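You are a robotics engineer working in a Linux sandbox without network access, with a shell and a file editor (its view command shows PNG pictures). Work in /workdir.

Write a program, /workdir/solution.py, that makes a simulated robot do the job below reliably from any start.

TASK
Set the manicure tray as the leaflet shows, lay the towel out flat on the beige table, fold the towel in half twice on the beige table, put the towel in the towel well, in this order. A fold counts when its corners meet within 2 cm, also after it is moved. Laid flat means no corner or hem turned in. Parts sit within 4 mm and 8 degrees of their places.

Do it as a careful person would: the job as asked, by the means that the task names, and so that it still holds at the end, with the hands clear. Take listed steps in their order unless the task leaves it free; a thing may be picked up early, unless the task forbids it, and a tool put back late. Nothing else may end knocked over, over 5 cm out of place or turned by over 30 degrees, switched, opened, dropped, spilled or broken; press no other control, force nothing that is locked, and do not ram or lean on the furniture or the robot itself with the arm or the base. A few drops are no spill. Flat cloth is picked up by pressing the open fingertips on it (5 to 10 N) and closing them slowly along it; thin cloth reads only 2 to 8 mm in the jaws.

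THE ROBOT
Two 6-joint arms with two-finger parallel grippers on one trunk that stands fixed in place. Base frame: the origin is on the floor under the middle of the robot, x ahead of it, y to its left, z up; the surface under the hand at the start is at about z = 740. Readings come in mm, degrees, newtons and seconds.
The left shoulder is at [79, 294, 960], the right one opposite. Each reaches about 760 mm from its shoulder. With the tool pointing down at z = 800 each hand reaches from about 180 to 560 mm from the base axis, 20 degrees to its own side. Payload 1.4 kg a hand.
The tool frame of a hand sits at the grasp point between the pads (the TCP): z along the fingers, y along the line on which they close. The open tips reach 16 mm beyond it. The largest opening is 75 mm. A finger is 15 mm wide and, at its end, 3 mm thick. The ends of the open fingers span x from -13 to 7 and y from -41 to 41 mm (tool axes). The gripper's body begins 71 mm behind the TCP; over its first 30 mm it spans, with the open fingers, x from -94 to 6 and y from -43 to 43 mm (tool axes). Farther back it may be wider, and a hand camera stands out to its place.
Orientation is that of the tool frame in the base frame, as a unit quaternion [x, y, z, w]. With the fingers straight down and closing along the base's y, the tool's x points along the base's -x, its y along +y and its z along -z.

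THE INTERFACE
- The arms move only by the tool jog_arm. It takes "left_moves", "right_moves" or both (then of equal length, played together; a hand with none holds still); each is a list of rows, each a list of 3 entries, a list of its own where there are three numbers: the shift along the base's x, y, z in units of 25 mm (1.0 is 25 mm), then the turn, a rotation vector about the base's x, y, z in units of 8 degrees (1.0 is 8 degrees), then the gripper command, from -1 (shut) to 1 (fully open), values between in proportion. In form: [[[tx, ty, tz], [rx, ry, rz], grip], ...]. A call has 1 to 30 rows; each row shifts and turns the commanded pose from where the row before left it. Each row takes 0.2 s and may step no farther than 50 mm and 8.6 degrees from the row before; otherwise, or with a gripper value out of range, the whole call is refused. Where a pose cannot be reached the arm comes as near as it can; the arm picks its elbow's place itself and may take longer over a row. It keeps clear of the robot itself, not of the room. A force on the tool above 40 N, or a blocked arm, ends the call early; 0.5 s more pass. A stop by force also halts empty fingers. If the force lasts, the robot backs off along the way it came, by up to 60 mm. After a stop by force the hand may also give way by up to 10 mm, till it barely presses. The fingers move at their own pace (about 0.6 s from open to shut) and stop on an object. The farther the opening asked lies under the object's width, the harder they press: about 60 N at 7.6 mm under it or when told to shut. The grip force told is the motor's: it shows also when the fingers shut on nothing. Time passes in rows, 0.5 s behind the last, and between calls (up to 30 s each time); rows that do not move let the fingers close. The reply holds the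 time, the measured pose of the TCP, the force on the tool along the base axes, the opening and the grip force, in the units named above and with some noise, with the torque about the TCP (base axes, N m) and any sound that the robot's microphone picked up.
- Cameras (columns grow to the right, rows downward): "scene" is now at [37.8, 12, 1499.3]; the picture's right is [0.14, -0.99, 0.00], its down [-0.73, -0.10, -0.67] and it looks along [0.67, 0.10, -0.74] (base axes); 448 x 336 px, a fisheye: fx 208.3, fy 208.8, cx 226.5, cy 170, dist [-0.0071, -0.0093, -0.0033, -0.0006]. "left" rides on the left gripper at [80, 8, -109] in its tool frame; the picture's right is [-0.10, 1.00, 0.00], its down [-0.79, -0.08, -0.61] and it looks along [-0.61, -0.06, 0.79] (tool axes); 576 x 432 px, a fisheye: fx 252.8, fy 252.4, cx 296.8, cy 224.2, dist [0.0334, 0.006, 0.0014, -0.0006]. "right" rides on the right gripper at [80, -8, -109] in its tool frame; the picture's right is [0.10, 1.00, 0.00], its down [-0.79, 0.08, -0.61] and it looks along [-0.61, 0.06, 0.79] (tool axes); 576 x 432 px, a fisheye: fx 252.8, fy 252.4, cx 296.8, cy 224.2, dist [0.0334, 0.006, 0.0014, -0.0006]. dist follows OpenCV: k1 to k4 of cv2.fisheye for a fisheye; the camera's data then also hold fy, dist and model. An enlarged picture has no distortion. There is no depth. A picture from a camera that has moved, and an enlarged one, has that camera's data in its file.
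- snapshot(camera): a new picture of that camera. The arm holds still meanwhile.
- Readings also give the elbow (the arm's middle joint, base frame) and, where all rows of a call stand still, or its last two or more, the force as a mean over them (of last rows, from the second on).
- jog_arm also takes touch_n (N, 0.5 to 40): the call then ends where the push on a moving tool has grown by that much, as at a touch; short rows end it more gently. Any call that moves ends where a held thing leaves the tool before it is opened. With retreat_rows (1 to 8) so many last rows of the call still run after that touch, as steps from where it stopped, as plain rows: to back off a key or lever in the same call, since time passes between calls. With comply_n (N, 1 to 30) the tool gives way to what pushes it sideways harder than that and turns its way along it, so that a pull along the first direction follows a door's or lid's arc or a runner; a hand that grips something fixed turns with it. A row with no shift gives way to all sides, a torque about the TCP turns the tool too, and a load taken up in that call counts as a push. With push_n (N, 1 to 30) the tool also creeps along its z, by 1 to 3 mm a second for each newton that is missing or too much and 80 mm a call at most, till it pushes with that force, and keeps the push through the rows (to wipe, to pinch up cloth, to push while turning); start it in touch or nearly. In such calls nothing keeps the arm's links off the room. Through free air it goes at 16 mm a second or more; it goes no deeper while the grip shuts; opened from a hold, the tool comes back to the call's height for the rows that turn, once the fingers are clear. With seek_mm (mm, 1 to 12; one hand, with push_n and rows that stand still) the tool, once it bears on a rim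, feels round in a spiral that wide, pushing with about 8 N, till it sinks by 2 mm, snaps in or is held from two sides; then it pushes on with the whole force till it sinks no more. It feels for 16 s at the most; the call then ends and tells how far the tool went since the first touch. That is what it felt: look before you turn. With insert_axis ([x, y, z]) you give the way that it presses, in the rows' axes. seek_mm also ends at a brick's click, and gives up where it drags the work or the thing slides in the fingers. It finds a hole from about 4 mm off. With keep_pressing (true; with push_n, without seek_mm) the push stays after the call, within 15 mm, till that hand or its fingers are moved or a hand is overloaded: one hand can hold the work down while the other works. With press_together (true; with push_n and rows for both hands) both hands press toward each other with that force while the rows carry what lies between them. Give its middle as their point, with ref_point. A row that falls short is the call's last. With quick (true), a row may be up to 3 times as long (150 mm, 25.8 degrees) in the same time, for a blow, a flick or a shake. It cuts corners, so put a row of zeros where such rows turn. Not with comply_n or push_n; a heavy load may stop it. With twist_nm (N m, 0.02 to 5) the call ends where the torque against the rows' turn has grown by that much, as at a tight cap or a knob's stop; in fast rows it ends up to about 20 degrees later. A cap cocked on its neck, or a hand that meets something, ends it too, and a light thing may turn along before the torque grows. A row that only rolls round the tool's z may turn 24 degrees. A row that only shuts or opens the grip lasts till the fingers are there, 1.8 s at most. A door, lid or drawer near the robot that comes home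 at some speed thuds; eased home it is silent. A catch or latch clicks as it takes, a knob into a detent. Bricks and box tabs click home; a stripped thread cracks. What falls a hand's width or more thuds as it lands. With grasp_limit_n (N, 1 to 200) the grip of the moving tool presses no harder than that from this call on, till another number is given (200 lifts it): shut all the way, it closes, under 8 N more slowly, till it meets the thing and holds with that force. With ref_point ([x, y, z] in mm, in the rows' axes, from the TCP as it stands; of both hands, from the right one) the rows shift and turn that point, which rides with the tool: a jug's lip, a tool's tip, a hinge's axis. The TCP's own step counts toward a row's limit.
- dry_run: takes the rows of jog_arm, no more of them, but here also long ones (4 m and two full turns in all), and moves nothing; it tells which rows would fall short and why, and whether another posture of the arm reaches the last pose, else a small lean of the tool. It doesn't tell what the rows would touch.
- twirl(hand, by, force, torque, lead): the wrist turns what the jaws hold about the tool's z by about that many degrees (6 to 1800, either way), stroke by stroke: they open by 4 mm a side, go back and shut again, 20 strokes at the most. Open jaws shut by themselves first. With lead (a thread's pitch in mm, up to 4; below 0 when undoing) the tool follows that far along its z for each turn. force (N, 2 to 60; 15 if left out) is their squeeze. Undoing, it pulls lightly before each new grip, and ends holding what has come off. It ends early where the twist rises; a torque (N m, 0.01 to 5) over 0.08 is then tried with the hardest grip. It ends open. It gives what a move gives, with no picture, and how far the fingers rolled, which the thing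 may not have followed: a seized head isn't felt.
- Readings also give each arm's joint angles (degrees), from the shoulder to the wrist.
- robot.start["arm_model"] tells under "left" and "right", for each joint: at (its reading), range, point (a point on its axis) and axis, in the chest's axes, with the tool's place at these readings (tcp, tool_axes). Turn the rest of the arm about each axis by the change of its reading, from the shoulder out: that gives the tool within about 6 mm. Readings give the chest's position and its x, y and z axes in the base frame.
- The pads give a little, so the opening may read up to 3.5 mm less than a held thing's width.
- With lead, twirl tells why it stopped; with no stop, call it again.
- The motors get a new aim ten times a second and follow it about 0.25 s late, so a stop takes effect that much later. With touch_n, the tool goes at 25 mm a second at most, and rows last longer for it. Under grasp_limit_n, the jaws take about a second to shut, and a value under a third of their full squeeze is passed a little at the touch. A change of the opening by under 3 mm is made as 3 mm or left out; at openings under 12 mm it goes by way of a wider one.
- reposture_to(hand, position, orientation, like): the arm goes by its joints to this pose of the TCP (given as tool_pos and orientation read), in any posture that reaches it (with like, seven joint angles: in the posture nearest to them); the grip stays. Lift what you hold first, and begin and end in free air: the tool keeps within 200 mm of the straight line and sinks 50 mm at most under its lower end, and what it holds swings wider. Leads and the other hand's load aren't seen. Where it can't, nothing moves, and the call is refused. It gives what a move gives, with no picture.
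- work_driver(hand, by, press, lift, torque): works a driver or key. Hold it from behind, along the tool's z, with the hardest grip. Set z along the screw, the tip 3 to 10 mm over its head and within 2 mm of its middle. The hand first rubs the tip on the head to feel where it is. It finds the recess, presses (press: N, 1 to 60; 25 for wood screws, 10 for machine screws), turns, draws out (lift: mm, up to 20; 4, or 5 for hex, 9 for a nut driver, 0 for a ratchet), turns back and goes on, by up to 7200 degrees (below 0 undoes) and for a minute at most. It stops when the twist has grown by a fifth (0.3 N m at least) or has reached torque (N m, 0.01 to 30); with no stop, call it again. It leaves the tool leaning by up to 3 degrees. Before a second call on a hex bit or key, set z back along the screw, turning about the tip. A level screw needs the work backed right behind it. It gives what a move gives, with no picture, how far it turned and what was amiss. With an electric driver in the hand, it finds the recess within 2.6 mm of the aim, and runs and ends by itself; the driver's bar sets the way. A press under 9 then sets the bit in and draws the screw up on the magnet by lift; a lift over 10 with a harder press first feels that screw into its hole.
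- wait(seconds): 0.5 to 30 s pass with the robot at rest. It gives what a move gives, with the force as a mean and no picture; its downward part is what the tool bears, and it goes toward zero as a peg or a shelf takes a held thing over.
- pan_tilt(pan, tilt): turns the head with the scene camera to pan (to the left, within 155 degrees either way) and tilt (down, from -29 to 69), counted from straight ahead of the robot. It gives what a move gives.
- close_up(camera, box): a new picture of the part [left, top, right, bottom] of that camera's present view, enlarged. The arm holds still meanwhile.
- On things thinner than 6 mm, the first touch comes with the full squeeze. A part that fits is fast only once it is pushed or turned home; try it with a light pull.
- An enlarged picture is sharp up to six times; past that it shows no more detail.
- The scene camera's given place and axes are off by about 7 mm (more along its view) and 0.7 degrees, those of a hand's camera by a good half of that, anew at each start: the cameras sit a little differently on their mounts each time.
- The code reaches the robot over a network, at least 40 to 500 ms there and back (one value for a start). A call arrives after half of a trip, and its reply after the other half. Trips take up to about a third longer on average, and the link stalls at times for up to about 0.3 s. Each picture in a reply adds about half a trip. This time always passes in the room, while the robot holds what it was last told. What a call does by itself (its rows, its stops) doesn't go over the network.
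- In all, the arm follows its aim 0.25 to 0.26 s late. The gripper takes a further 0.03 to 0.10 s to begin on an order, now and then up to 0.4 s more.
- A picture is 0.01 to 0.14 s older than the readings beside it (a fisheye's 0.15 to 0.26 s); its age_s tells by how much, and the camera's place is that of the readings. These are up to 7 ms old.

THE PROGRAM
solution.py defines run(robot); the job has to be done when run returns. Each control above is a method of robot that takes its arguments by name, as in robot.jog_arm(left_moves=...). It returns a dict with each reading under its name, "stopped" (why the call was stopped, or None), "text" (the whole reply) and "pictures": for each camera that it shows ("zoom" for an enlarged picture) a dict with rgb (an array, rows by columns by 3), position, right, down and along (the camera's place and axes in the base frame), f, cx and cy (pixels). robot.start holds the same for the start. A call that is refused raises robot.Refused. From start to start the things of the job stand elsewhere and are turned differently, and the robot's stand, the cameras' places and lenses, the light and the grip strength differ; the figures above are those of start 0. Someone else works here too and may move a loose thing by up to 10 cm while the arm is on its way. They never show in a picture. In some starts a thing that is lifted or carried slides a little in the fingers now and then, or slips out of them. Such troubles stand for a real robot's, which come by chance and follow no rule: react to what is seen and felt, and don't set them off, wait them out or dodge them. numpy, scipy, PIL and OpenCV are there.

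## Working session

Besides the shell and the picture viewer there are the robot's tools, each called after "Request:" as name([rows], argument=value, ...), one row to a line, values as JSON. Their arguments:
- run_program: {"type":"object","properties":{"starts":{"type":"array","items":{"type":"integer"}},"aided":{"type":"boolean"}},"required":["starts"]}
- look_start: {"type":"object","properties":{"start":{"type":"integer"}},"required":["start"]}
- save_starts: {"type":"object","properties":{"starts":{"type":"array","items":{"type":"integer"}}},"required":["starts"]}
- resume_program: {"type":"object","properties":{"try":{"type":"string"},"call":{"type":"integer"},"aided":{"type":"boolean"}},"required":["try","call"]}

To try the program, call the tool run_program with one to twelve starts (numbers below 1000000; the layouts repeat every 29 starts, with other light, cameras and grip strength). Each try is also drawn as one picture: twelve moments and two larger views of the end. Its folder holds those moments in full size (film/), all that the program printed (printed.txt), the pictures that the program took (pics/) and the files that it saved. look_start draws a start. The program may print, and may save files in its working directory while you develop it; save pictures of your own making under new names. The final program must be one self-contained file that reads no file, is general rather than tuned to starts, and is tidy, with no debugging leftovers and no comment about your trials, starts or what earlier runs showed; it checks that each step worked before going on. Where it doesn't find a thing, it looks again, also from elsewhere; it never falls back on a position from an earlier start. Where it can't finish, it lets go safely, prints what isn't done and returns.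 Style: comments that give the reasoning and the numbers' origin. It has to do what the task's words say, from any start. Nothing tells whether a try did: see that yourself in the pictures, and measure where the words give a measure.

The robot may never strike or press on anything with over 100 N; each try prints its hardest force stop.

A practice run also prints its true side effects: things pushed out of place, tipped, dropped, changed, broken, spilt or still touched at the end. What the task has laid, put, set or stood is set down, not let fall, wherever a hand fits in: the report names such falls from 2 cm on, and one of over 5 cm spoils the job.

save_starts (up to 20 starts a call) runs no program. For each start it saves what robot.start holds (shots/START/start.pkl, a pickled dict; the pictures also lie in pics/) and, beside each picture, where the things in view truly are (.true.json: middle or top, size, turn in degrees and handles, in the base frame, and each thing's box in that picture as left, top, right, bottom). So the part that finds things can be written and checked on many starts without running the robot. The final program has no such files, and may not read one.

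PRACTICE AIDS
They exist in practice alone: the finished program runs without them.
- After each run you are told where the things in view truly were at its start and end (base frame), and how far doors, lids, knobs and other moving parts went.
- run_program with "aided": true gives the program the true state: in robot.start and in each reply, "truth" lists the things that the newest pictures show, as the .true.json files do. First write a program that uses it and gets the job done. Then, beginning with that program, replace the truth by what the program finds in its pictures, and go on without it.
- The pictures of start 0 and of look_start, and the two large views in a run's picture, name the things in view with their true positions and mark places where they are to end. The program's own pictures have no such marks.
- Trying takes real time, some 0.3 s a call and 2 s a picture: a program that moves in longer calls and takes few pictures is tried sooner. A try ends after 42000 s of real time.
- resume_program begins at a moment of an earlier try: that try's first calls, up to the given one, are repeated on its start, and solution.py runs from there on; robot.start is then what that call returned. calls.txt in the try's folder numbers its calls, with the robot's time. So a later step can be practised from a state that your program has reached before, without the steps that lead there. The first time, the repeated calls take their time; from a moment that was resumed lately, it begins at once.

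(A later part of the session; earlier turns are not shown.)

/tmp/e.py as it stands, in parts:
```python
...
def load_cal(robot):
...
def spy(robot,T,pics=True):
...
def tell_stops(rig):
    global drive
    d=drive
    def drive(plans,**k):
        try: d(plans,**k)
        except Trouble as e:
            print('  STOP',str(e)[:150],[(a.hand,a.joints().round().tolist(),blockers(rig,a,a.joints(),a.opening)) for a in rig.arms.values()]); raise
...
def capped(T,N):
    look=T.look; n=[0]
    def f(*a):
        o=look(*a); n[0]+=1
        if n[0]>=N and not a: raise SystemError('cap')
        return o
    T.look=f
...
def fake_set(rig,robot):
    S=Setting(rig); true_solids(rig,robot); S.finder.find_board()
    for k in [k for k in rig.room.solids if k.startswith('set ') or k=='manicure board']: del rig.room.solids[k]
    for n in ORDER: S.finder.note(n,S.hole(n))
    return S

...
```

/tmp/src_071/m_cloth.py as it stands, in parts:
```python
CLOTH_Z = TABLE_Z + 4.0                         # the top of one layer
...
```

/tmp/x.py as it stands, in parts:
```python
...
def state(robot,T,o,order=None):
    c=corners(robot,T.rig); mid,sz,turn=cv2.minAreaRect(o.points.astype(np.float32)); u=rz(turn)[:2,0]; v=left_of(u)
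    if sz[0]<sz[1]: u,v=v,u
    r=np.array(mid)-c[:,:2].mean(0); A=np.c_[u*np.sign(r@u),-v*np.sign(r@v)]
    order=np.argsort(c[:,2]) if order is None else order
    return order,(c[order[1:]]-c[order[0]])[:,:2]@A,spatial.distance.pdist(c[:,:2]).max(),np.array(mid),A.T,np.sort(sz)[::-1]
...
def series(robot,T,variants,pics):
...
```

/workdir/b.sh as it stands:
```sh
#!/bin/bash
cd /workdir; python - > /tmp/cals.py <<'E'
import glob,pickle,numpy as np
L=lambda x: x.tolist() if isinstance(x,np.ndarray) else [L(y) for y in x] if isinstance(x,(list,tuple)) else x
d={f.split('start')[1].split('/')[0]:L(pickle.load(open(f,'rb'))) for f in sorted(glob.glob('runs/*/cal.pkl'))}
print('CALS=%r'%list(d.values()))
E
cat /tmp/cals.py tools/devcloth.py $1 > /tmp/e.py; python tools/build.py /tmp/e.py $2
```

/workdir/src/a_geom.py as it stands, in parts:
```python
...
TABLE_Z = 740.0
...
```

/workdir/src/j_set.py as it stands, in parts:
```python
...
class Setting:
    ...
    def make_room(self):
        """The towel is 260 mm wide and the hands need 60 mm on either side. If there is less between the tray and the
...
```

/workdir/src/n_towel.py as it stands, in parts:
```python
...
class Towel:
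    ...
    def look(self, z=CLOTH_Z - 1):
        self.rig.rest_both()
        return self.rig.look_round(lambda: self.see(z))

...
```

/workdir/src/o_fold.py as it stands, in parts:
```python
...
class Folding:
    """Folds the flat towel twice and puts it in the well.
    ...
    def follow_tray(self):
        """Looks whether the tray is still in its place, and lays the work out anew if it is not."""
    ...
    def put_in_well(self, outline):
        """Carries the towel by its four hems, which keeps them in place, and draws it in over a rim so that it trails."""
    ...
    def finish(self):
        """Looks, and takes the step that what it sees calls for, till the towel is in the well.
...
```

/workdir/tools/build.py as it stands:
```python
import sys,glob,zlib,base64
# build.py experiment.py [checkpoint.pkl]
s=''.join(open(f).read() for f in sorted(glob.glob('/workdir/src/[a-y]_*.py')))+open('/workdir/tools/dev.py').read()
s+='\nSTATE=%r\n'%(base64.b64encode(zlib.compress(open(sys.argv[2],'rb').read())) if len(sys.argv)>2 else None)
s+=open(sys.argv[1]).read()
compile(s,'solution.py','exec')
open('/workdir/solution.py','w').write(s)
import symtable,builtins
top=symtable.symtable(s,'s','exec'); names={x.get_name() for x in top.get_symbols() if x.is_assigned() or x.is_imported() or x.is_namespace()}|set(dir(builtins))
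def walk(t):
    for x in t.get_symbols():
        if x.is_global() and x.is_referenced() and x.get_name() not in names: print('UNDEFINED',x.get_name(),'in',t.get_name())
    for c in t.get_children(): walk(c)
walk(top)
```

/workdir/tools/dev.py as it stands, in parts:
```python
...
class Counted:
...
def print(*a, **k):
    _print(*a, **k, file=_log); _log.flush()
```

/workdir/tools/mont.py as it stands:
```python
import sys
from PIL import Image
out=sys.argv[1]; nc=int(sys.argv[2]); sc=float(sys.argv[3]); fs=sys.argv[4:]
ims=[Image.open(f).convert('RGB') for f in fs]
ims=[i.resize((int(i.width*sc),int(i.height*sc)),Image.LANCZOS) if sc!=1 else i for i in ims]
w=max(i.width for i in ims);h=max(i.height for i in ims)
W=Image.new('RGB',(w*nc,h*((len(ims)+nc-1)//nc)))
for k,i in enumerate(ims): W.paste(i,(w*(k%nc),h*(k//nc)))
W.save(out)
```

```bash
cd /workdir && for d in runs/06[89]_* runs/070_*; do echo -n "$d "; grep -E '^(second_fold|put_in_well) call' $d/log.txt | tail -2 | sed -E 's/^(\w{3})\w+ call [0-9]+ t [0-9]+ //; s/open [0-9.]+//; s/sides \[[^]]*\] area [0-9]+//' | tr '\n' ' '; echo; done | grep -v "_[a-z0-9]* $"; cat runs/073_start9/log.txt | head -8
```

```text
runs/068_start0 [[308, 434, 743], [307, 437, 764], [300, 438, 757], [311, 446, 747]]  top 773.0  rect [180. 139.] [[307, -75, 749], [303, -74, 769], [298, -77, 761], [293, -70, 752]]  top 776.0  rect [140. 169.] 
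runs/068_start10 [[302, 343, 744], [301, 346, 763], [295, 348, 757], [303, 353, 751]]  top 774.0  rect [176. 139.] [[325, -209, 749], [327, -211, 768], [321, -216, 761], [311, -208, 754]]  top 777.0  rect [140. 177.] 
runs/068_start14 [[317, 438, 748], [314, 440, 759], [315, 431, 764], [309, 429, 743]]  top 777.0  rect [188. 145.] [[268, -77, 754], [264, -81, 766], [274, -78, 772], [277, -84, 749]]  top 777.0  rect [138. 171.] 
runs/068_start2 [[335, 390, 765], [313, 380, 743], [319, 393, 747], [316, 398, 755]]  top 779.0  rect [184. 142.] 
runs/068_start23 [[317, 22, 758], [322, 19, 746], [319, 29, 743], [320, 25, 766]]  top 777.0  rect [182. 142.] 
runs/068_start26 [[311, 168, 756], [315, 171, 747], [312, 180, 743], [316, 174, 763]]  top 778.0  rect [186. 139.] 
runs/068_start3 [[329, 380, 747], [319, 384, 757], [324, 376, 764], [324, 371, 743]]  top 774.0  rect [182. 143.] [[380, -136, 753], [375, -148, 759], [384, -142, 767], [393, -143, 749]]  top 781.0  rect [146. 174.] 
runs/068_start5 [[376, 117, 759], [384, 119, 746], [382, 135, 743], [386, 116, 762]]  top 786.0  rect [187. 143.] [[325, -64, 758], [337, -66, 751], [340, -50, 749], [332, -60, 768]]  top 779.0  rect [179. 137.] 
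runs/068_start8 [[323, 350, 749], [320, 353, 759], [318, 342, 764], [315, 341, 743]]  top 777.0  rect [188. 143.] [[318, -179, 755], [312, -181, 764], [329, -183, 769], [330, -185, 749]]  top 785.0  rect [143. 171.] 
runs/068_start9 [[290, 403, 749], [293, 416, 759], [293, 402, 765], [290, 395, 743]]  top 774.0  rect [185. 144.] 
runs/069_start147 [[359, 383, 748], [356, 390, 761], [357, 375, 769], [351, 378, 743]]  top 777.0  rect [186. 145.] [[328, -80, 754], [319, -74, 764], [322, -85, 772], [325, -83, 749]]  top 780.0  rect [182. 139.] 
runs/069_start149 [[328, 484, 747], [323, 491, 759], [328, 479, 764], [324, 475, 743]]  top 776.0  rect [180. 147.] [[347, -11, 753], [334, -8, 758], [337, -21, 772], [342, -22, 749]]  top 777.0  rect [174. 143.] 
runs/069_start150 [[371, 135, 758], [377, 125, 747], [373, 137, 743], [375, 141, 764]]  top 780.0  rect [182. 145.] [[340, -54, 756], [345, -68, 751], [354, -57, 749], [342, -46, 764]]  top 784.0  rect [181. 139.] 
runs/069_start152 [[309, 455, 743], [311, 465, 760], [308, 470, 754], [311, 463, 749]]  top 770.0  rect [182. 142.] [[291, 63, 749], [292, 71, 766], [287, 78, 760], [288, 72, 754]]  top 773.0  rect [181. 136.] 
runs/069_start154 [[304, 416, 749], [306, 417, 760], [303, 404, 766], [301, 407, 743]]  top 775.0  rect [185. 146.] [[316, 50, 755], [316, 54, 765], [313, 39, 771], [311, 40, 749]]  top 779.0  rect [182. 140.] 
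runs/069_start158 [[303, 323, 764], [304, 327, 744], [304, 332, 752], [305, 336, 761]]  top 777.0  rect [179. 144.] [[371, -34, 769], [373, -30, 749], [376, -20, 755], [373, -18, 765]]  top 778.0  rect [179. 140.] 
runs/069_start160 [[312, 417, 748], [305, 410, 760], [311, 403, 765], [310, 406, 743]]  top 775.0  rect [177. 142.] [[313, -90, 753], [317, -104, 761], [329, -102, 770], [326, -98, 749]]  top 778.0  rect [142. 173.] 
runs/069_start166 [[368, 205, 757], [365, 211, 748], [365, 216, 743], [366, 222, 764]]  top 775.0  rect [187. 140.] [[331, 32, 759], [335, 36, 752], [331, 46, 749], [330, 48, 766]]  top 777.0  rect [180. 141.] 
runs/069_start168 [[304, 33, 757], [309, 31, 747], [305, 40, 743], [305, 41, 765]]  top 776.0  rect [180. 140.] [[578, -185, 759], [583, -182, 753], [566, -189, 749], [560, -185, 769]]  top 780.0  rect [143. 170.] 
runs/070_start1 [[319, 395, 750], [313, 393, 762], [317, 382, 766], [313, 383, 743]]  top 776.0  rect [179. 146.] [[249, -115, 755], [253, -125, 767], [265, -121, 771], [259, -118, 749]]  top 780.0  rect [136. 174.] 
runs/070_start11 [[305, 225, 759], [310, 221, 749], [313, 230, 743], [311, 234, 765]]  top 778.0  rect [176. 142.] [[346, 35, 758], [355, 27, 753], [354, 39, 749], [349, 47, 765]]  top 781.0  rect [175. 139.] 
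runs/070_start13 [[333, 366, 748], [321, 355, 758], [331, 354, 767], [329, 351, 743]]  top 776.0  rect [177. 139.] [[380, 25, 754], [360, 19, 757], [375, 17, 769], [375, 13, 749]]  top 779.0  rect [185. 134.] 
runs/070_start15 [[301, 420, 749], [300, 419, 759], [290, 402, 764], [299, 410, 743]]  top 775.0  rect [177. 144.] [[325, -92, 754], [324, -111, 758], [343, -118, 766], [332, -94, 749]]  top 779.0  rect [137. 187.] 
runs/070_start16 [[325, 442, 748], [321, 442, 763], [326, 431, 767], [320, 429, 743]]  top 777.0  rect [182. 146.] [[310, -111, 755], [312, -117, 769], [324, -113, 773], [316, -109, 749]]  top 776.0  rect [135. 174.] 
runs/070_start23 [[313, 29, 761], [316, 23, 746], [312, 31, 743], [315, 33, 766]]  top 777.0  rect [185. 138.] 
runs/070_start28 [[329, 423, 749], [333, 433, 759], [330, 417, 765], [328, 417, 743]]  top 775.0  rect [183. 144.] [[294, -170, 755], [282, -169, 765], [297, -165, 770], [303, -171, 749]]  top 780.0  rect [141. 173.] 
runs/070_start4 [[316, 487, 743], [325, 488, 765], [311, 493, 757], [317, 494, 750]]  top 774.0  rect [177. 141.] [[358, -18, 749], [352, -18, 768], [348, -18, 760], [357, -7, 755]]  top 782.0  rect [175. 134.] 
runs/070_start6 [[333, 434, 749], [331, 448, 756], [335, 433, 764], [330, 428, 743]]  top 774.0  rect [182. 146.] 
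runs/070_start7 [[307, 463, 749], [303, 459, 762], [314, 454, 765], [307, 452, 743]]  top 777.0  rect [181. 142.] [[304, 113, 753], [294, 103, 764], [305, 102, 771], [304, 100, 749]]  top 777.0  rect [173. 138.] 
runs/070_start9 [[313, 413, 749], [305, 409, 761], [312, 403, 765], [307, 402, 743]]  top 776.0  rect [179. 142.] [[331, 60, 754], [322, 57, 765], [328, 52, 772], [332, 48, 749]]  top 776.0  rect [173. 139.] 
START [[6, 11], [-2, 7], [5, 1]] 12 [179. 142.]
    pinched 13.7 [[-2, 22, 29], [7, 21, 51], [20, 18, 53]]
    lifted [[5, 16, 37], [13, 9, 54], [37, 6, 58]]
    down [[11, 15, 34], [31, 7, 53], [41, 7, 50]]
    after [[6, 10, 5], [-2, 6, 17], [4, -3, 21]]
VAR H delta [[1, -2], [1, -1], [-2, -4]] gap 12 -> 13 [181. 142.] top 775.0 miss [-4.  5.] w 13.7 t 448
    pinched 16.4 [[2, 8, 5], [-7, 0, 12], [3, -12, 17]]
    lifted 15.6 [[-8, 10, 19], [-25, 1, 23], [-18, -11, 39]]
```

```bash
cd /workdir && python tools/mont.py v/m.png 2 1.4 runs/073_start9/s0[1-4].png
```

```text
(no output)
```

View /workdir/v/m.png

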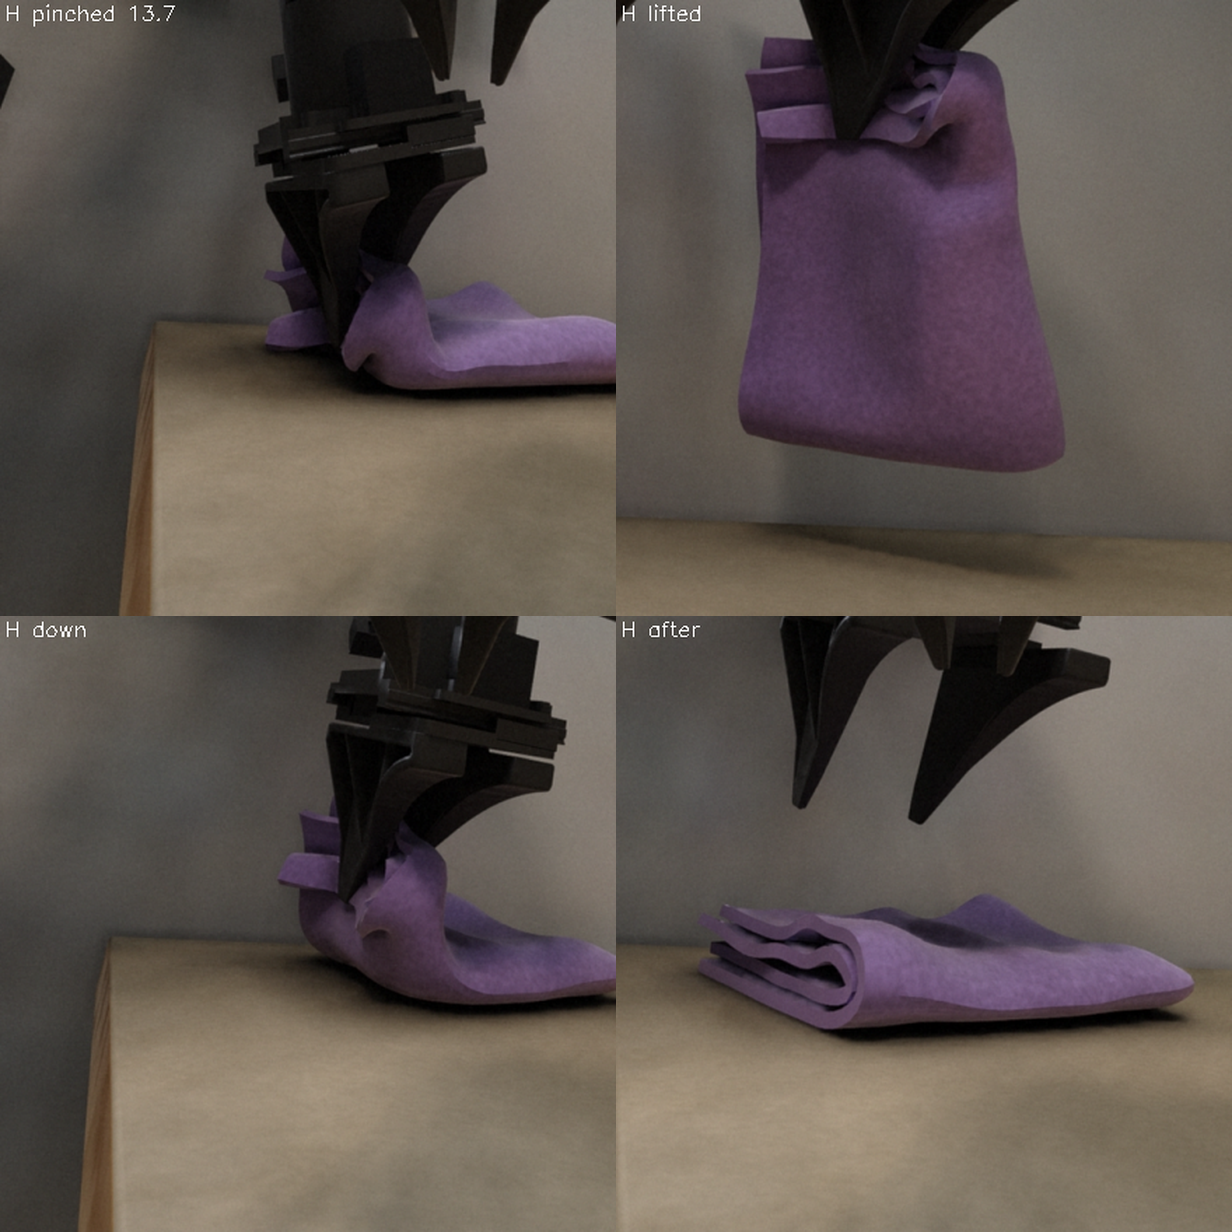

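```bash
cd /workdir && cat > exp37.py <<'E'
_choose=Folding.choose
def _choose2(F,*a):
    r=_choose(F,*a); F.towel.last=r[0].__name__
    if F.folds==2: raise KeyError
    return r
Folding.choose=_choose2
def run(robot):
    robot=Counted(robot); rig=load_cal(robot); tell_stops(rig); S=fake_set(rig,robot)
    V=[('H0',hem,dict()),('H20',hem,dict(side=20)),('H38',hem,dict(side=38))]
    k=int(robot.start['left_tool_pos'][0]*10)%3; V=(V*3)[k:k+4]
    try:
        S.make_room(); F=Folding(S); T=F.towel; F.follow_tray(); spy(robot,T,False); F.is_true=lambda o: True; capped(T,7); look=T.look
        try: F.finish()
        except KeyError:
            T.look=lambda z=CLOTH_Z-1: look(z); series(robot,T,V,False)
            o=T.look(); S=state(robot,T,o); F.put_in_well(o); T.last='put_in_well'; N=state(robot,T,T.look(TABLE_Z+9),S[0])
            print('VAR W delta',(N[1]-S[1]).round().astype(int).tolist(),'gap %.0f -> %.0f'%(S[2],N[2]),N[5].round(),'miss',((N[3]-F.well)@N[4].T).round(),'t %d'%robot.t)
    except (Trouble,SystemError) as e: print('TROUBLE',e)
    except Exception:
        import traceback; print('EXC',traceback.format_exc()[-900:])
E
cat lib35.py exp37.py > /tmp/x.py && ./b.sh /tmp/x.py
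```

```text
(no output)
```

Request:
run_program(starts=[230,231,234,228,1,7,9,11,13,16,28,6], aided=true)

```text
start 230: the program ran to its end; ended at 226 s after 160 calls; force stops 0; side effects: none; picture: runs/075_start230/film.png
truly, at the start (base frame, mm): manicure tray middle [474.0, 87.0, 752.0], turned 167.0 degrees; hand lotion bottle middle [510.0, -317.0, 789.0], turned -122.0 degrees; cleanser bottle middle [662.0, -239.0, 773.0], turned 134.0 degrees; shine block middle [542.0, -227.0, 790.0], turned -79.0 degrees; salon file middle [573.0, -165.0, 805.0], turned -90.0 degrees; soaking cup middle [495.0, -163.0, 769.0], turned 79.0 degrees; cuticle cream jar middle [469.0, -470.0, 762.0], turned -138.0 degrees; dappen pot middle [322.0, -364.0, 758.0], turned -81.0 degrees; cuticle pusher middle [425.0, -245.0, 806.0], turned -90.0 degrees; towel middle [535.0, 285.0, 766.0], its own corners [[618.0, 357.0, 744.0], [541.0, 293.0, 743.0], [395.0, 209.0, 754.0], [563.0, 351.0, 743.0]], 26% lying open; beige table top [677.0, -340.0, 740.0], turned -90.0 degrees; towel well top [488.0, 148.0, 746.0], turned 167.0 degrees; manicure board middle [460.0, -205.0, 754.0], turned -90.0 degrees
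truly, at the end (base frame, mm): manicure tray middle [467.0, 56.0, 752.0], turned 167.0 degrees; hand lotion bottle middle [510.0, -317.0, 789.0], turned -122.0 degrees; cleanser bottle middle [662.0, -239.0, 773.0], turned 134.0 degrees; shine block middle [542.0, -227.0, 790.0], turned -79.0 degrees; salon file middle [573.0, -165.0, 805.0], turned -90.0 degrees; soaking cup middle [495.0, -163.0, 769.0], turned 79.0 degrees; cuticle cream jar middle [469.0, -470.0, 762.0], turned -138.0 degrees; dappen pot middle [322.0, -364.0, 758.0], turned -81.0 degrees; cuticle pusher middle [425.0, -245.0, 806.0], turned -90.0 degrees; towel middle [531.0, 278.0, 766.0], its own corners [[618.0, 356.0, 745.0], [541.0, 293.0, 743.0], [391.0, 180.0, 762.0], [556.0, 348.0, 743.0]], 30% lying open; beige table top [677.0, -340.0, 740.0], turned -90.0 degrees; towel well top [481.0, 116.0, 746.0], turned 167.0 degrees

start 231: the program ran to its end; ended at 167 s after 139 calls; force stops 0; side effects: none; picture: runs/075_start231/film.png
truly, at the start (base frame, mm): manicure tray middle [366.0, -61.0, 752.0], turned -75.0 degrees; hand lotion bottle middle [495.0, -481.0, 789.0], turned 80.0 degrees; cleanser bottle middle [542.0, -304.0, 782.0], turned -180.0 degrees; shine block middle [533.0, -418.0, 782.0], turned 84.0 degrees; salon file middle [471.0, -257.0, 805.0], turned -90.0 degrees; soaking cup middle [450.0, -409.0, 761.0], turned 78.0 degrees; cuticle cream jar middle [221.0, -294.0, 770.0], turned -29.0 degrees; dappen pot middle [296.0, -450.0, 758.0], turned -134.0 degrees; cuticle pusher middle [324.0, -339.0, 806.0], turned -90.0 degrees; towel middle [373.0, 169.0, 765.0], its own corners [[430.0, 266.0, 743.0], [367.0, 179.0, 743.0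], [246.0, 63.0, 752.0], [378.0, 249.0, 757.0]], 27% lying open; beige table top [577.0, -440.0, 740.0], turned -90.0 degrees; towel well top [306.0, -77.0, 746.0], turned -75.0 degrees; manicure board middle [359.0, -298.0, 754.0], turned -90.0 degrees
truly, at the end (base frame, mm): manicure tray middle [367.0, -68.0, 752.0], turned -73.0 degrees; hand lotion bottle middle [495.0, -481.0, 789.0], turned 80.0 degrees; cleanser bottle middle [542.0, -304.0, 782.0], turned -180.0 degrees; shine block middle [533.0, -418.0, 782.0], turned 84.0 degrees; salon file middle [471.0, -257.0, 805.0], turned -90.0 degrees; soaking cup middle [450.0, -409.0, 761.0], turned 78.0 degrees; cuticle cream jar middle [221.0, -294.0, 770.0], turned -29.0 degrees; dappen pot middle [296.0, -450.0, 758.0], turned -134.0 degrees; cuticle pusher middle [324.0, -339.0, 806.0], turned -90.0 degrees; towel middle [373.0, 169.0, 765.0], its own corners [[430.0, 266.0, 743.0], [367.0, 179.0, 743.0], [246.0, 63.0, 752.0], [378.0, 249.0, 757.0]], 27% lying open; beige table top [577.0, -440.0, 740.0], turned -90.0 degrees; towel well top [308.0, -86.0, 746.0], turned -73.0 degrees

start 234: the program ran to its end; ended at 261 s after 157 calls; force stops 0; side effects: none; picture: runs/075_start234/film.png
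truly, at the start (base frame, mm): manicure tray middle [395.0, -58.0, 752.0], turned -5.0 degrees; hand lotion bottle middle [490.0, -350.0, 797.0], turned 58.0 degrees; cleanser bottle middle [382.0, -529.0, 782.0], turned 90.0 degrees; shine block middle [285.0, -410.0, 790.0], turned -176.0 degrees; salon file middle [466.0, -303.0, 805.0], turned -89.0 degrees; soaking cup middle [197.0, -516.0, 761.0], turned 81.0 degrees; cuticle cream jar middle [536.0, -460.0, 762.0], turned -140.0 degrees; dappen pot middle [444.0, -489.0, 758.0], turned -60.0 degrees; cuticle pusher middle [319.0, -385.0, 806.0], turned -89.0 degrees; towel middle [360.0, 171.0, 764.0], its own corners [[473.0, 206.0, 745.0], [372.0, 177.0, 743.0], [197.0, 188.0, 755.0], [425.0, 215.0, 757.0]], 28% lying open; beige table top [577.0, -490.0, 740.0], turned -90.0 degrees; towel well top [390.0, -120.0, 746.0], turned -5.0 degrees; manicure board middle [354.0, -344.0, 754.0], turned -89.0 degrees
truly, at the end (base frame, mm): manicure tray middle [398.0, -86.0, 752.0], turned -3.0 degrees; hand lotion bottle middle [490.0, -350.0, 797.0], turned 58.0 degrees; cleanser bottle middle [382.0, -529.0, 782.0], turned 90.0 degrees; shine block middle [285.0, -410.0, 790.0], turned -176.0 degrees; salon file middle [466.0, -303.0, 805.0], turned -89.0 degrees; soaking cup middle [197.0, -516.0, 761.0], turned 81.0 degrees; cuticle cream jar middle [536.0, -460.0, 762.0], turned -140.0 degrees; dappen pot middle [444.0, -489.0, 758.0], turned -60.0 degrees; cuticle pusher middle [319.0, -385.0, 806.0], turned -89.0 degrees; towel middle [360.0, 171.0, 764.0], its own corners [[473.0, 206.0, 745.0], [372.0, 177.0, 743.0], [197.0, 188.0, 755.0], [425.0, 215.0, 757.0]], 28% lying open; towel well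 top [395.0, -148.0, 746.0], turned -3.0 degrees

start 228: the program ran to its end; ended at 242 s after 174 calls; force stops 0; side effects: none; picture: runs/075_start228/film.png
truly, at the start (base frame, mm): manicure tray middle [508.0, -11.0, 752.0], turned -1.0 degrees; hand lotion bottle middle [351.0, -536.0, 789.0], turned 96.0 degrees; cleanser bottle middle [530.0, -276.0, 790.0], turned 28.0 degrees; shine block middle [528.0, -445.0, 752.0], turned 0.0 degrees; salon file middle [573.0, -265.0, 805.0], turned -90.0 degrees; soaking cup middle [312.0, -437.0, 761.0], turned -35.0 degrees; cuticle cream jar middle [379.0, -240.0, 770.0], turned 88.0 degrees; dappen pot middle [612.0, -430.0, 758.0], turned -22.0 degrees; cuticle pusher middle [425.0, -345.0, 806.0], turned -90.0 degrees; towel middle [518.0, 248.0, 763.0], its own corners [[614.0, 309.0, 744.0], [527.0, 257.0, 743.0], [357.0, 207.0, 747.0], [568.0, 321.0, 763.0]], 29% lying open; beige table top [677.0, -440.0, 740.0], turned -90.0 degrees; towel well top [507.0, -73.0, 746.0], turned -1.0 degrees; manicure board middle [460.0, -305.0, 754.0], turned -90.0 degrees
truly, at the end (base frame, mm): manicure tray middle [512.0, -30.0, 752.0], turned 0.0 degrees; hand lotion bottle middle [351.0, -536.0, 789.0], turned 96.0 degrees; cleanser bottle middle [530.0, -276.0, 790.0], turned 28.0 degrees; shine block middle [528.0, -445.0, 752.0], turned 0.0 degrees; salon file middle [573.0, -265.0, 805.0], turned -90.0 degrees; soaking cup middle [312.0, -437.0, 761.0], turned -35.0 degrees; cuticle cream jar middle [379.0, -240.0, 770.0], turned 88.0 degrees; dappen pot middle [612.0, -430.0, 758.0], turned -22.0 degrees; cuticle pusher middle [425.0, -345.0, 806.0], turned -90.0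 degrees; towel middle [518.0, 248.0, 763.0], its own corners [[614.0, 309.0, 744.0], [527.0, 257.0, 743.0], [357.0, 207.0, 747.0], [568.0, 321.0, 763.0]], 29% lying open; beige table top [677.0, -440.0, 740.0], turned -90.0 degrees; towel well top [512.0, -92.0, 746.0], turned 0.0 degrees

start 1: the program ran to its end; ended at 22 s after 17 calls; force stops 0; side effects: none; picture: runs/075_start1/film.png
truly, at the start (base frame, mm): manicure tray middle [385.0, -49.0, 752.0], turned -91.0 degrees; hand lotion bottle middle [468.0, -427.0, 758.0], turned 4.0 degrees; cleanser bottle middle [348.0, -471.0, 782.0], turned -127.0 degrees; shine block middle [304.0, -408.0, 782.0], turned -79.0 degrees; salon file middle [524.0, -246.0, 805.0], turned -88.0 degrees; soaking cup middle [529.0, -316.0, 769.0], turned 127.0 degrees; cuticle cream jar middle [515.0, -491.0, 762.0], turned 22.0 degrees; dappen pot middle [458.0, -296.0, 766.0], turned -3.0 degrees; cuticle pusher middle [379.0, -332.0, 806.0], turned -88.0 degrees; towel middle [475.0, 195.0, 764.0], its own corners [[572.0, 256.0, 744.0], [485.0, 208.0, 743.0], [319.0, 156.0, 749.0], [517.0, 267.0, 763.0]], 25% lying open; beige table top [627.0, -440.0, 740.0], turned -90.0 degrees; towel well top [324.0, -47.0, 746.0], turned -91.0 degrees; manicure board middle [413.0, -290.0, 754.0], turned -88.0 degrees
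truly, at the end (base frame, mm): manicure tray middle [385.0, -49.0, 752.0], turned -91.0 degrees; hand lotion bottle middle [468.0, -427.0, 758.0], turned 4.0 degrees; cleanser bottle middle [348.0, -471.0, 782.0], turned -127.0 degrees; shine block middle [304.0, -408.0, 782.0], turned -79.0 degrees; salon file middle [524.0, -246.0, 805.0], turned -88.0 degrees; soaking cup middle [529.0, -316.0, 769.0], turned 127.0 degrees; cuticle cream jar middle [515.0, -491.0, 762.0], turned 22.0 degrees; dappen pot middle [458.0, -296.0, 766.0], turned -3.0 degrees; cuticle pusher middle [379.0, -332.0, 806.0], turned -88.0 degrees; towel middle [475.0, 195.0, 764.0], its own corners [[572.0, 256.0, 744.0], [485.0, 208.0, 743.0], [319.0, 156.0, 749.0], [517.0, 267.0, 763.0]], 25% lying open; beige table top [627.0, -440.0, 740.0], turned -90.0 degrees; towel well top [324.0, -47.0, 746.0], turned -91.0 degrees

start 7: the program ran to its end; ended at 98 s after 53 calls; force stops 0; side effects: none; picture: runs/075_start7/film.png
truly, at the start (base frame, mm): manicure tray middle [424.0, 35.0, 752.0], turned -157.0 degrees; hand lotion bottle middle [531.0, -418.0, 789.0], turned 126.0 degrees; cleanser bottle middle [388.0, -378.0, 755.0], turned 1.0 degrees; shine block middle [341.0, -256.0, 790.0], turned 56.0 degrees; salon file middle [523.0, -215.0, 805.0], turned -90.0 degrees; soaking cup middle [272.0, -341.0, 766.0], turned -170.0 degrees; cuticle cream jar middle [461.0, -367.0, 762.0], turned -144.0 degrees; dappen pot middle [293.0, -261.0, 766.0], turned -168.0 degrees; cuticle pusher middle [375.0, -295.0, 806.0], turned -90.0 degrees; towel middle [515.0, 238.0, 768.0], its own corners [[599.0, 310.0, 744.0], [519.0, 248.0, 743.0], [372.0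, 165.0, 763.0], [547.0, 315.0, 751.0]], 23% lying open; beige table top [627.0, -390.0, 740.0], turned -90.0 degrees; towel well top [400.0, 92.0, 746.0], turned -157.0 degrees; manicure board middle [410.0, -255.0, 754.0], turned -90.0 degrees
truly, at the end (base frame, mm): manicure tray middle [431.0, 13.0, 752.0], turned -156.0 degrees; hand lotion bottle middle [531.0, -418.0, 789.0], turned 126.0 degrees; cleanser bottle middle [388.0, -378.0, 755.0], turned 1.0 degrees; shine block middle [341.0, -256.0, 790.0], turned 56.0 degrees; salon file middle [523.0, -215.0, 805.0], turned -90.0 degrees; soaking cup middle [272.0, -341.0, 766.0], turned -170.0 degrees; cuticle cream jar middle [461.0, -367.0, 762.0], turned -144.0 degrees; dappen pot middle [293.0, -261.0, 766.0], turned -168.0 degrees; cuticle pusher middle [375.0, -295.0, 806.0], turned -90.0 degrees; towel middle [515.0, 235.0, 767.0], its own corners [[599.0, 310.0, 744.0], [519.0, 248.0, 743.0], [375.0, 147.0, 767.0], [546.0, 314.0, 751.0]], 25% lying open; beige table top [627.0, -390.0, 740.0], turned -90.0 degrees; towel well top [406.0, 70.0, 746.0], turned -156.0 degrees

start 9: the program ran to its end; ended at 91 s after 55 calls; force stops 0; side effects: none; picture: runs/075_start9/film.png
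truly, at the start (base frame, mm): manicure tray middle [417.0, -14.0, 752.0], turned -173.0 degrees; hand lotion bottle middle [395.0, -294.0, 797.0], turned 99.0 degrees; cleanser bottle middle [347.0, -363.0, 790.0], turned -162.0 degrees; shine block middle [520.0, -284.0, 790.0], turned 177.0 degrees; salon file middle [595.0, -286.0, 805.0], turned -90.0 degrees; soaking cup middle [456.0, -415.0, 765.0], turned 100.0 degrees; cuticle cream jar middle [285.0, -341.0, 762.0], turned 178.0 degrees; dappen pot middle [636.0, -136.0, 758.0], turned -130.0 degrees; cuticle pusher middle [447.0, -365.0, 806.0], turned -90.0 degrees; towel middle [457.0, 222.0, 764.0], its own corners [[539.0, 299.0, 744.0], [466.0, 230.0, 743.0], [315.0, 148.0, 749.0], [477.0, 308.0, 747.0]], 26% lying open; beige table top [677.0, -440.0, 740.0], turned -90.0 degrees; towel well top [409.0, 47.0, 746.0], turned -173.0 degrees; manicure board middle [482.0, -325.0, 754.0], turned -90.0 degrees
truly, at the end (base frame, mm): manicure tray middle [422.0, -43.0, 752.0], turned -172.0 degrees; hand lotion bottle middle [395.0, -294.0, 797.0], turned 99.0 degrees; cleanser bottle middle [347.0, -363.0, 790.0], turned -162.0 degrees; shine block middle [520.0, -284.0, 790.0], turned 177.0 degrees; salon file middle [595.0, -286.0, 805.0], turned -90.0 degrees; soaking cup middle [456.0, -415.0, 765.0], turned 100.0 degrees; cuticle cream jar middle [285.0, -341.0, 762.0], turned 178.0 degrees; dappen pot middle [636.0, -136.0, 758.0], turned -130.0 degrees; cuticle pusher middle [447.0, -365.0, 806.0], turned -90.0 degrees; towel middle [457.0, 222.0, 763.0], its own corners [[539.0, 299.0, 744.0], [466.0, 230.0, 743.0], [315.0, 148.0, 748.0], [477.0, 308.0, 747.0]], 26% lying open; beige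 table top [677.0, -440.0, 740.0], turned -90.0 degrees; towel well top [414.0, 19.0, 746.0], turned -172.0 degrees

start 11: the program ran to its end; ended at 89 s after 54 calls; force stops 0; side effects: none; picture: runs/075_start11/film.png
truly, at the start (base frame, mm): manicure tray middle [427.0, 31.0, 752.0], turned 169.0 degrees; hand lotion bottle middle [463.0, -464.0, 789.0], turned 178.0 degrees; cleanser bottle middle [624.0, -253.0, 782.0], turned -70.0 degrees; shine block middle [366.0, -492.0, 782.0], turned -173.0 degrees; salon file middle [523.0, -215.0, 805.0], turned -90.0 degrees; soaking cup middle [609.0, -359.0, 761.0], turned -146.0 degrees; cuticle cream jar middle [390.0, -396.0, 762.0], turned 166.0 degrees; dappen pot middle [291.0, -265.0, 766.0], turned -54.0 degrees; cuticle pusher middle [375.0, -295.0, 806.0], turned -90.0 degrees; towel middle [410.0, 258.0, 764.0], its own corners [[506.0, 312.0, 744.0], [418.0, 260.0, 743.0], [259.0, 213.0, 747.0], [461.0, 342.0, 747.0]], 29% lying open; beige table top [627.0, -390.0, 740.0], turned -90.0 degrees; towel well top [439.0, 92.0, 746.0], turned 169.0 degrees; manicure board middle [410.0, -255.0, 754.0], turned -90.0 degrees
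truly, at the end (base frame, mm): manicure tray middle [422.0, 4.0, 752.0], turned 169.0 degrees; hand lotion bottle middle [463.0, -464.0, 789.0], turned 178.0 degrees; cleanser bottle middle [624.0, -253.0, 782.0], turned -70.0 degrees; shine block middle [366.0, -492.0, 782.0], turned -173.0 degrees; salon file middle [523.0, -215.0, 805.0], turned -90.0 degrees; soaking cup middle [609.0, -359.0, 761.0], turned -146.0 degrees; cuticle cream jar middle [390.0, -396.0, 762.0], turned 166.0 degrees; dappen pot middle [291.0, -265.0, 766.0], turned -54.0 degrees; cuticle pusher middle [375.0, -295.0, 806.0], turned -90.0 degrees; towel middle [410.0, 257.0, 762.0], its own corners [[506.0, 312.0, 745.0], [418.0, 260.0, 743.0], [252.0, 216.0, 748.0], [461.0, 342.0, 747.0]], 31% lying open; beige table top [627.0, -390.0, 740.0], turned -90.0 degrees; towel well top [434.0, 65.0, 746.0], turned 169.0 degrees

start 13: the program ran to its end; ended at 87 s after 53 calls; force stops 0; side effects: none; picture: runs/075_start13/film.png
truly, at the start (base frame, mm): manicure tray middle [429.0, -88.0, 752.0], turned 179.0 degrees; hand lotion bottle middle [619.0, -229.0, 789.0], turned 171.0 degrees; cleanser bottle middle [653.0, -424.0, 782.0], turned 52.0 degrees; shine block middle [709.0, -484.0, 782.0], turned 43.0 degrees; salon file middle [573.0, -315.0, 805.0], turned -90.0 degrees; soaking cup middle [492.0, -391.0, 769.0], turned -89.0 degrees; cuticle cream jar middle [293.0, -311.0, 766.0], turned -96.0 degrees; dappen pot middle [472.0, -488.0, 758.0], turned -34.0 degrees; cuticle pusher middle [425.0, -395.0, 806.0], turned -90.0 degrees; towel middle [480.0, 211.0, 762.0], its own corners [[578.0, 265.0, 745.0], [489.0, 219.0, 743.0], [322.0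, 187.0, 769.0], [538.0, 294.0, 750.0]], 31% lying open; beige table top [677.0, -490.0, 740.0], turned -90.0 degrees; towel well top [430.0, -26.0, 746.0], turned 179.0 degrees; manicure board middle [460.0, -355.0, 754.0], turned -90.0 degrees
truly, at the end (base frame, mm): manicure tray middle [431.0, -114.0, 752.0], turned 179.0 degrees; hand lotion bottle middle [619.0, -229.0, 789.0], turned 171.0 degrees; cleanser bottle middle [653.0, -424.0, 782.0], turned 52.0 degrees; shine block middle [709.0, -484.0, 782.0], turned 43.0 degrees; salon file middle [573.0, -315.0, 805.0], turned -90.0 degrees; soaking cup middle [492.0, -391.0, 769.0], turned -89.0 degrees; cuticle cream jar middle [293.0, -311.0, 766.0], turned -96.0 degrees; dappen pot middle [472.0, -488.0, 758.0], turned -34.0 degrees; cuticle pusher middle [425.0, -395.0, 806.0], turned -90.0 degrees; towel middle [480.0, 211.0, 762.0], its own corners [[578.0, 265.0, 745.0], [489.0, 219.0, 743.0], [322.0, 187.0, 769.0], [538.0, 294.0, 750.0]], 31% lying open; beige table top [677.0, -490.0, 740.0], turned -90.0 degrees; towel well top [433.0, -52.0, 746.0], turned 179.0 degrees

start 16: the program ran to its end; ended at 49 s after 34 calls; force stops 0; side effects: none; picture: runs/075_start16/film.png
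truly, at the start (base frame, mm): manicure tray middle [414.0, -6.0, 752.0], turned -79.0 degrees; hand lotion bottle middle [270.0, -291.0, 797.0], turned 104.0 degrees; cleanser bottle middle [592.0, -247.0, 755.0], turned -90.0 degrees; shine block middle [439.0, -470.0, 782.0], turned 2.0 degrees; salon file middle [512.0, -210.0, 805.0], turned -90.0 degrees; soaking cup middle [504.0, -409.0, 761.0], turned 66.0 degrees; cuticle cream jar middle [289.0, -209.0, 770.0], turned -90.0 degrees; dappen pot middle [585.0, -328.0, 758.0], turned -136.0 degrees; cuticle pusher middle [365.0, -291.0, 806.0], turned -90.0 degrees; towel middle [384.0, 307.0, 763.0], its own corners [[495.0, 340.0, 745.0], [401.0, 313.0, 743.0], [221.0, 313.0, 751.0], [448.0, 366.0, 752.0]], 28% lying open; beige table top [627.0, -390.0, 740.0], turned -90.0 degrees; towel well top [353.0, -18.0, 746.0], turned -79.0 degrees; manicure board middle [400.0, -251.0, 754.0], turned -90.0 degrees
truly, at the end (base frame, mm): manicure tray middle [415.0, -12.0, 752.0], turned -77.0 degrees; hand lotion bottle middle [270.0, -291.0, 797.0], turned 104.0 degrees; cleanser bottle middle [592.0, -247.0, 755.0], turned -90.0 degrees; shine block middle [439.0, -470.0, 782.0], turned 2.0 degrees; salon file middle [512.0, -210.0, 805.0], turned -90.0 degrees; soaking cup middle [504.0, -409.0, 761.0], turned 66.0 degrees; cuticle cream jar middle [289.0, -209.0, 770.0], turned -90.0 degrees; dappen pot middle [585.0, -328.0, 758.0], turned -136.0 degrees; cuticle pusher middle [365.0, -291.0, 806.0], turned -90.0 degrees; towel middle [384.0, 307.0, 763.0], its own corners [[495.0, 340.0, 745.0], [401.0, 313.0, 743.0], [221.0, 313.0, 751.0], [448.0, 366.0, 752.0]], 28% lying open; beige table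 top [627.0, -390.0, 740.0], turned -90.0 degrees; towel well top [354.0, -26.0, 746.0], turned -77.0 degrees

start 28: the program ran to its end; ended at 52 s after 31 calls; force stops 0; side effects: none; picture: runs/075_start28/film.png
truly, at the start (base frame, mm): manicure tray middle [366.0, -61.0, 752.0], turned -75.0 degrees; hand lotion bottle middle [495.0, -481.0, 789.0], turned 80.0 degrees; cleanser bottle middle [542.0, -304.0, 782.0], turned -180.0 degrees; shine block middle [533.0, -418.0, 782.0], turned 84.0 degrees; salon file middle [471.0, -257.0, 805.0], turned -90.0 degrees; soaking cup middle [450.0, -409.0, 761.0], turned 78.0 degrees; cuticle cream jar middle [221.0, -294.0, 770.0], turned -29.0 degrees; dappen pot middle [296.0, -450.0, 758.0], turned -134.0 degrees; cuticle pusher middle [324.0, -339.0, 806.0], turned -90.0 degrees; towel middle [373.0, 169.0, 765.0], its own corners [[430.0, 266.0, 743.0], [367.0, 179.0, 743.0], [246.0, 63.0, 752.0], [378.0, 249.0, 757.0]], 27% lying open; beige table top [577.0, -440.0, 740.0], turned -90.0 degrees; towel well top [306.0, -77.0, 746.0], turned -75.0 degrees; manicure board middle [359.0, -298.0, 754.0], turned -90.0 degrees
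truly, at the end (base frame, mm): manicure tray middle [368.0, -67.0, 752.0], turned -74.0 degrees; hand lotion bottle middle [495.0, -481.0, 789.0], turned 80.0 degrees; cleanser bottle middle [542.0, -304.0, 782.0], turned -180.0 degrees; shine block middle [533.0, -418.0, 782.0], turned 84.0 degrees; salon file middle [471.0, -257.0, 805.0], turned -90.0 degrees; soaking cup middle [450.0, -409.0, 761.0], turned 78.0 degrees; cuticle cream jar middle [221.0, -294.0, 770.0], turned -29.0 degrees; dappen pot middle [296.0, -450.0, 758.0], turned -134.0 degrees; cuticle pusher middle [324.0, -339.0, 806.0], turned -90.0 degrees; towel middle [373.0, 169.0, 765.0], its own corners [[430.0, 266.0, 743.0], [367.0, 179.0, 743.0], [246.0, 63.0, 752.0], [378.0, 249.0, 757.0]], 27% lying open; towel well top [308.0, -85.0, 746.0], turned -74.0 degrees

start 6: the program ran to its end; ended at 86 s after 51 calls; force stops 0; side effects: none; picture: runs/075_start6/film.png
truly, at the start (base frame, mm): manicure tray middle [431.0, 30.0, 752.0], turned 102.0 degrees; hand lotion bottle middle [304.0, -271.0, 797.0], turned 25.0 degrees; cleanser bottle middle [562.0, -380.0, 782.0], turned -133.0 degrees; shine block middle [380.0, -383.0, 782.0], turned 25.0 degrees; salon file middle [523.0, -215.0, 805.0], turned -90.0 degrees; soaking cup middle [451.0, -374.0, 761.0], turned -165.0 degrees; cuticle cream jar middle [233.0, -209.0, 762.0], turned 113.0 degrees; dappen pot middle [447.0, -245.0, 766.0], turned -103.0 degrees; cuticle pusher middle [375.0, -295.0, 806.0], turned -90.0 degrees; towel middle [398.0, 211.0, 764.0], its own corners [[484.0, 286.0, 744.0], [406.0, 224.0, 743.0], [254.0, 142.0, 747.0], [420.0, 285.0, 755.0]], 23% lying open; beige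 table top [628.0, -390.0, 740.0], turned -90.0 degrees; towel well top [492.0, 42.0, 746.0], turned 102.0 degrees; manicure board middle [410.0, -255.0, 754.0], turned -90.0 degrees
truly, at the end (base frame, mm): manicure tray middle [438.0, 6.0, 752.0], turned 100.0 degrees; hand lotion bottle middle [304.0, -271.0, 797.0], turned 25.0 degrees; cleanser bottle middle [562.0, -380.0, 782.0], turned -133.0 degrees; shine block middle [380.0, -383.0, 782.0], turned 25.0 degrees; salon file middle [523.0, -215.0, 805.0], turned -90.0 degrees; soaking cup middle [451.0, -374.0, 761.0], turned -165.0 degrees; cuticle cream jar middle [233.0, -209.0, 762.0], turned 113.0 degrees; dappen pot middle [447.0, -245.0, 766.0], turned -103.0 degrees; cuticle pusher middle [375.0, -295.0, 806.0], turned -90.0 degrees; towel middle [398.0, 211.0, 764.0], its own corners [[484.0, 286.0, 744.0], [406.0, 224.0, 743.0], [254.0, 142.0, 747.0], [420.0, 285.0, 755.0]], 23% lying open; beige table top [628.0, -390.0, 740.0], turned -90.0 degrees; towel well top [499.0, 17.0, 746.0], turned 100.0 degrees
```

```bash
cd /workdir; for d in runs/075_*; do echo "== $d"; grep -E '^(START|VAR|TROUBLE|EXC|Towel|  STOP)' $d/log.txt | cut -c1-170; done
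```

```text
== runs/075_start1
EXC Traceback (most recent call last):
== runs/075_start11
EXC Traceback (most recent call last):
== runs/075_start13
EXC Traceback (most recent call last):
== runs/075_start16
EXC Traceback (most recent call last):
== runs/075_start228
EXC Traceback (most recent call last):
== runs/075_start230
EXC Traceback (most recent call last):
== runs/075_start231
EXC Traceback (most recent call last):
== runs/075_start234
EXC Traceback (most recent call last):
== runs/075_start28
EXC Traceback (most recent call last):
== runs/075_start6
EXC Traceback (most recent call last):
== runs/075_start7
EXC Traceback (most recent call last):
== runs/075_start9
EXC Traceback (most recent call last):
```

```bash
cd /workdir && cat runs/075_start1/log.txt
```

```text
None call 17 t 11 [[570, 253, 744], [482, 206, 743], [315, 156, 749], [515, 264, 763]] open 0.25 top 808.0 sides [ 99 174 227  59] area 227 rect [284. 122.]
EXC Traceback (most recent call last):
  File "solution.py", line 3413, in run
    try: F.finish()
         ~~~~~~~~^^
  File "solution.py", line 3060, in finish
    step, arguments = self.choose(towel.look(), done)
                      ~~~~~~~~~~~^^^^^^^^^^^^^^^^^^^^
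  File "solution.py", line 3403, in _choose2
    r=_choose(F,*a); F.towel.last=r[0].__name__
  File "solution.py", line 3333, in _choose2
    r=_choose(F,*a); F.towel.last=r[0].__name__; return r
  File "solution.py", line 3333, in _choose2
    r=_choose(F,*a); F.towel.last=r[0].__name__; return r
  File "solution.py", line 3333, in _choose2
    r=_choose(F,*a); F.towel.last=r[0].__name__; return r
  [Previous line repeated 991 more times]
RecursionError: maximum recursion depth exceeded
```

```bash
cd /workdir && sed -i 's/_choose2/_choose4/g; s/_choose=/_choose3=/; s/r=_choose(/r=_choose3(/; s/capped(T,7); look=T.look/look=T.look; capped(T,9)/' exp37.py && cat lib35.py exp37.py > /tmp/x.py && ./b.sh /tmp/x.py; head -8 exp37.py
```

```text
_choose3=Folding.choose
def _choose4(F,*a):
    r=_choose3(F,*a); F.towel.last=r[0].__name__
    if F.folds==2: raise KeyError
    return r
Folding.choose=_choose4
def run(robot):
    robot=Counted(robot); rig=load_cal(robot); tell_stops(rig); S=fake_set(rig,robot)
```

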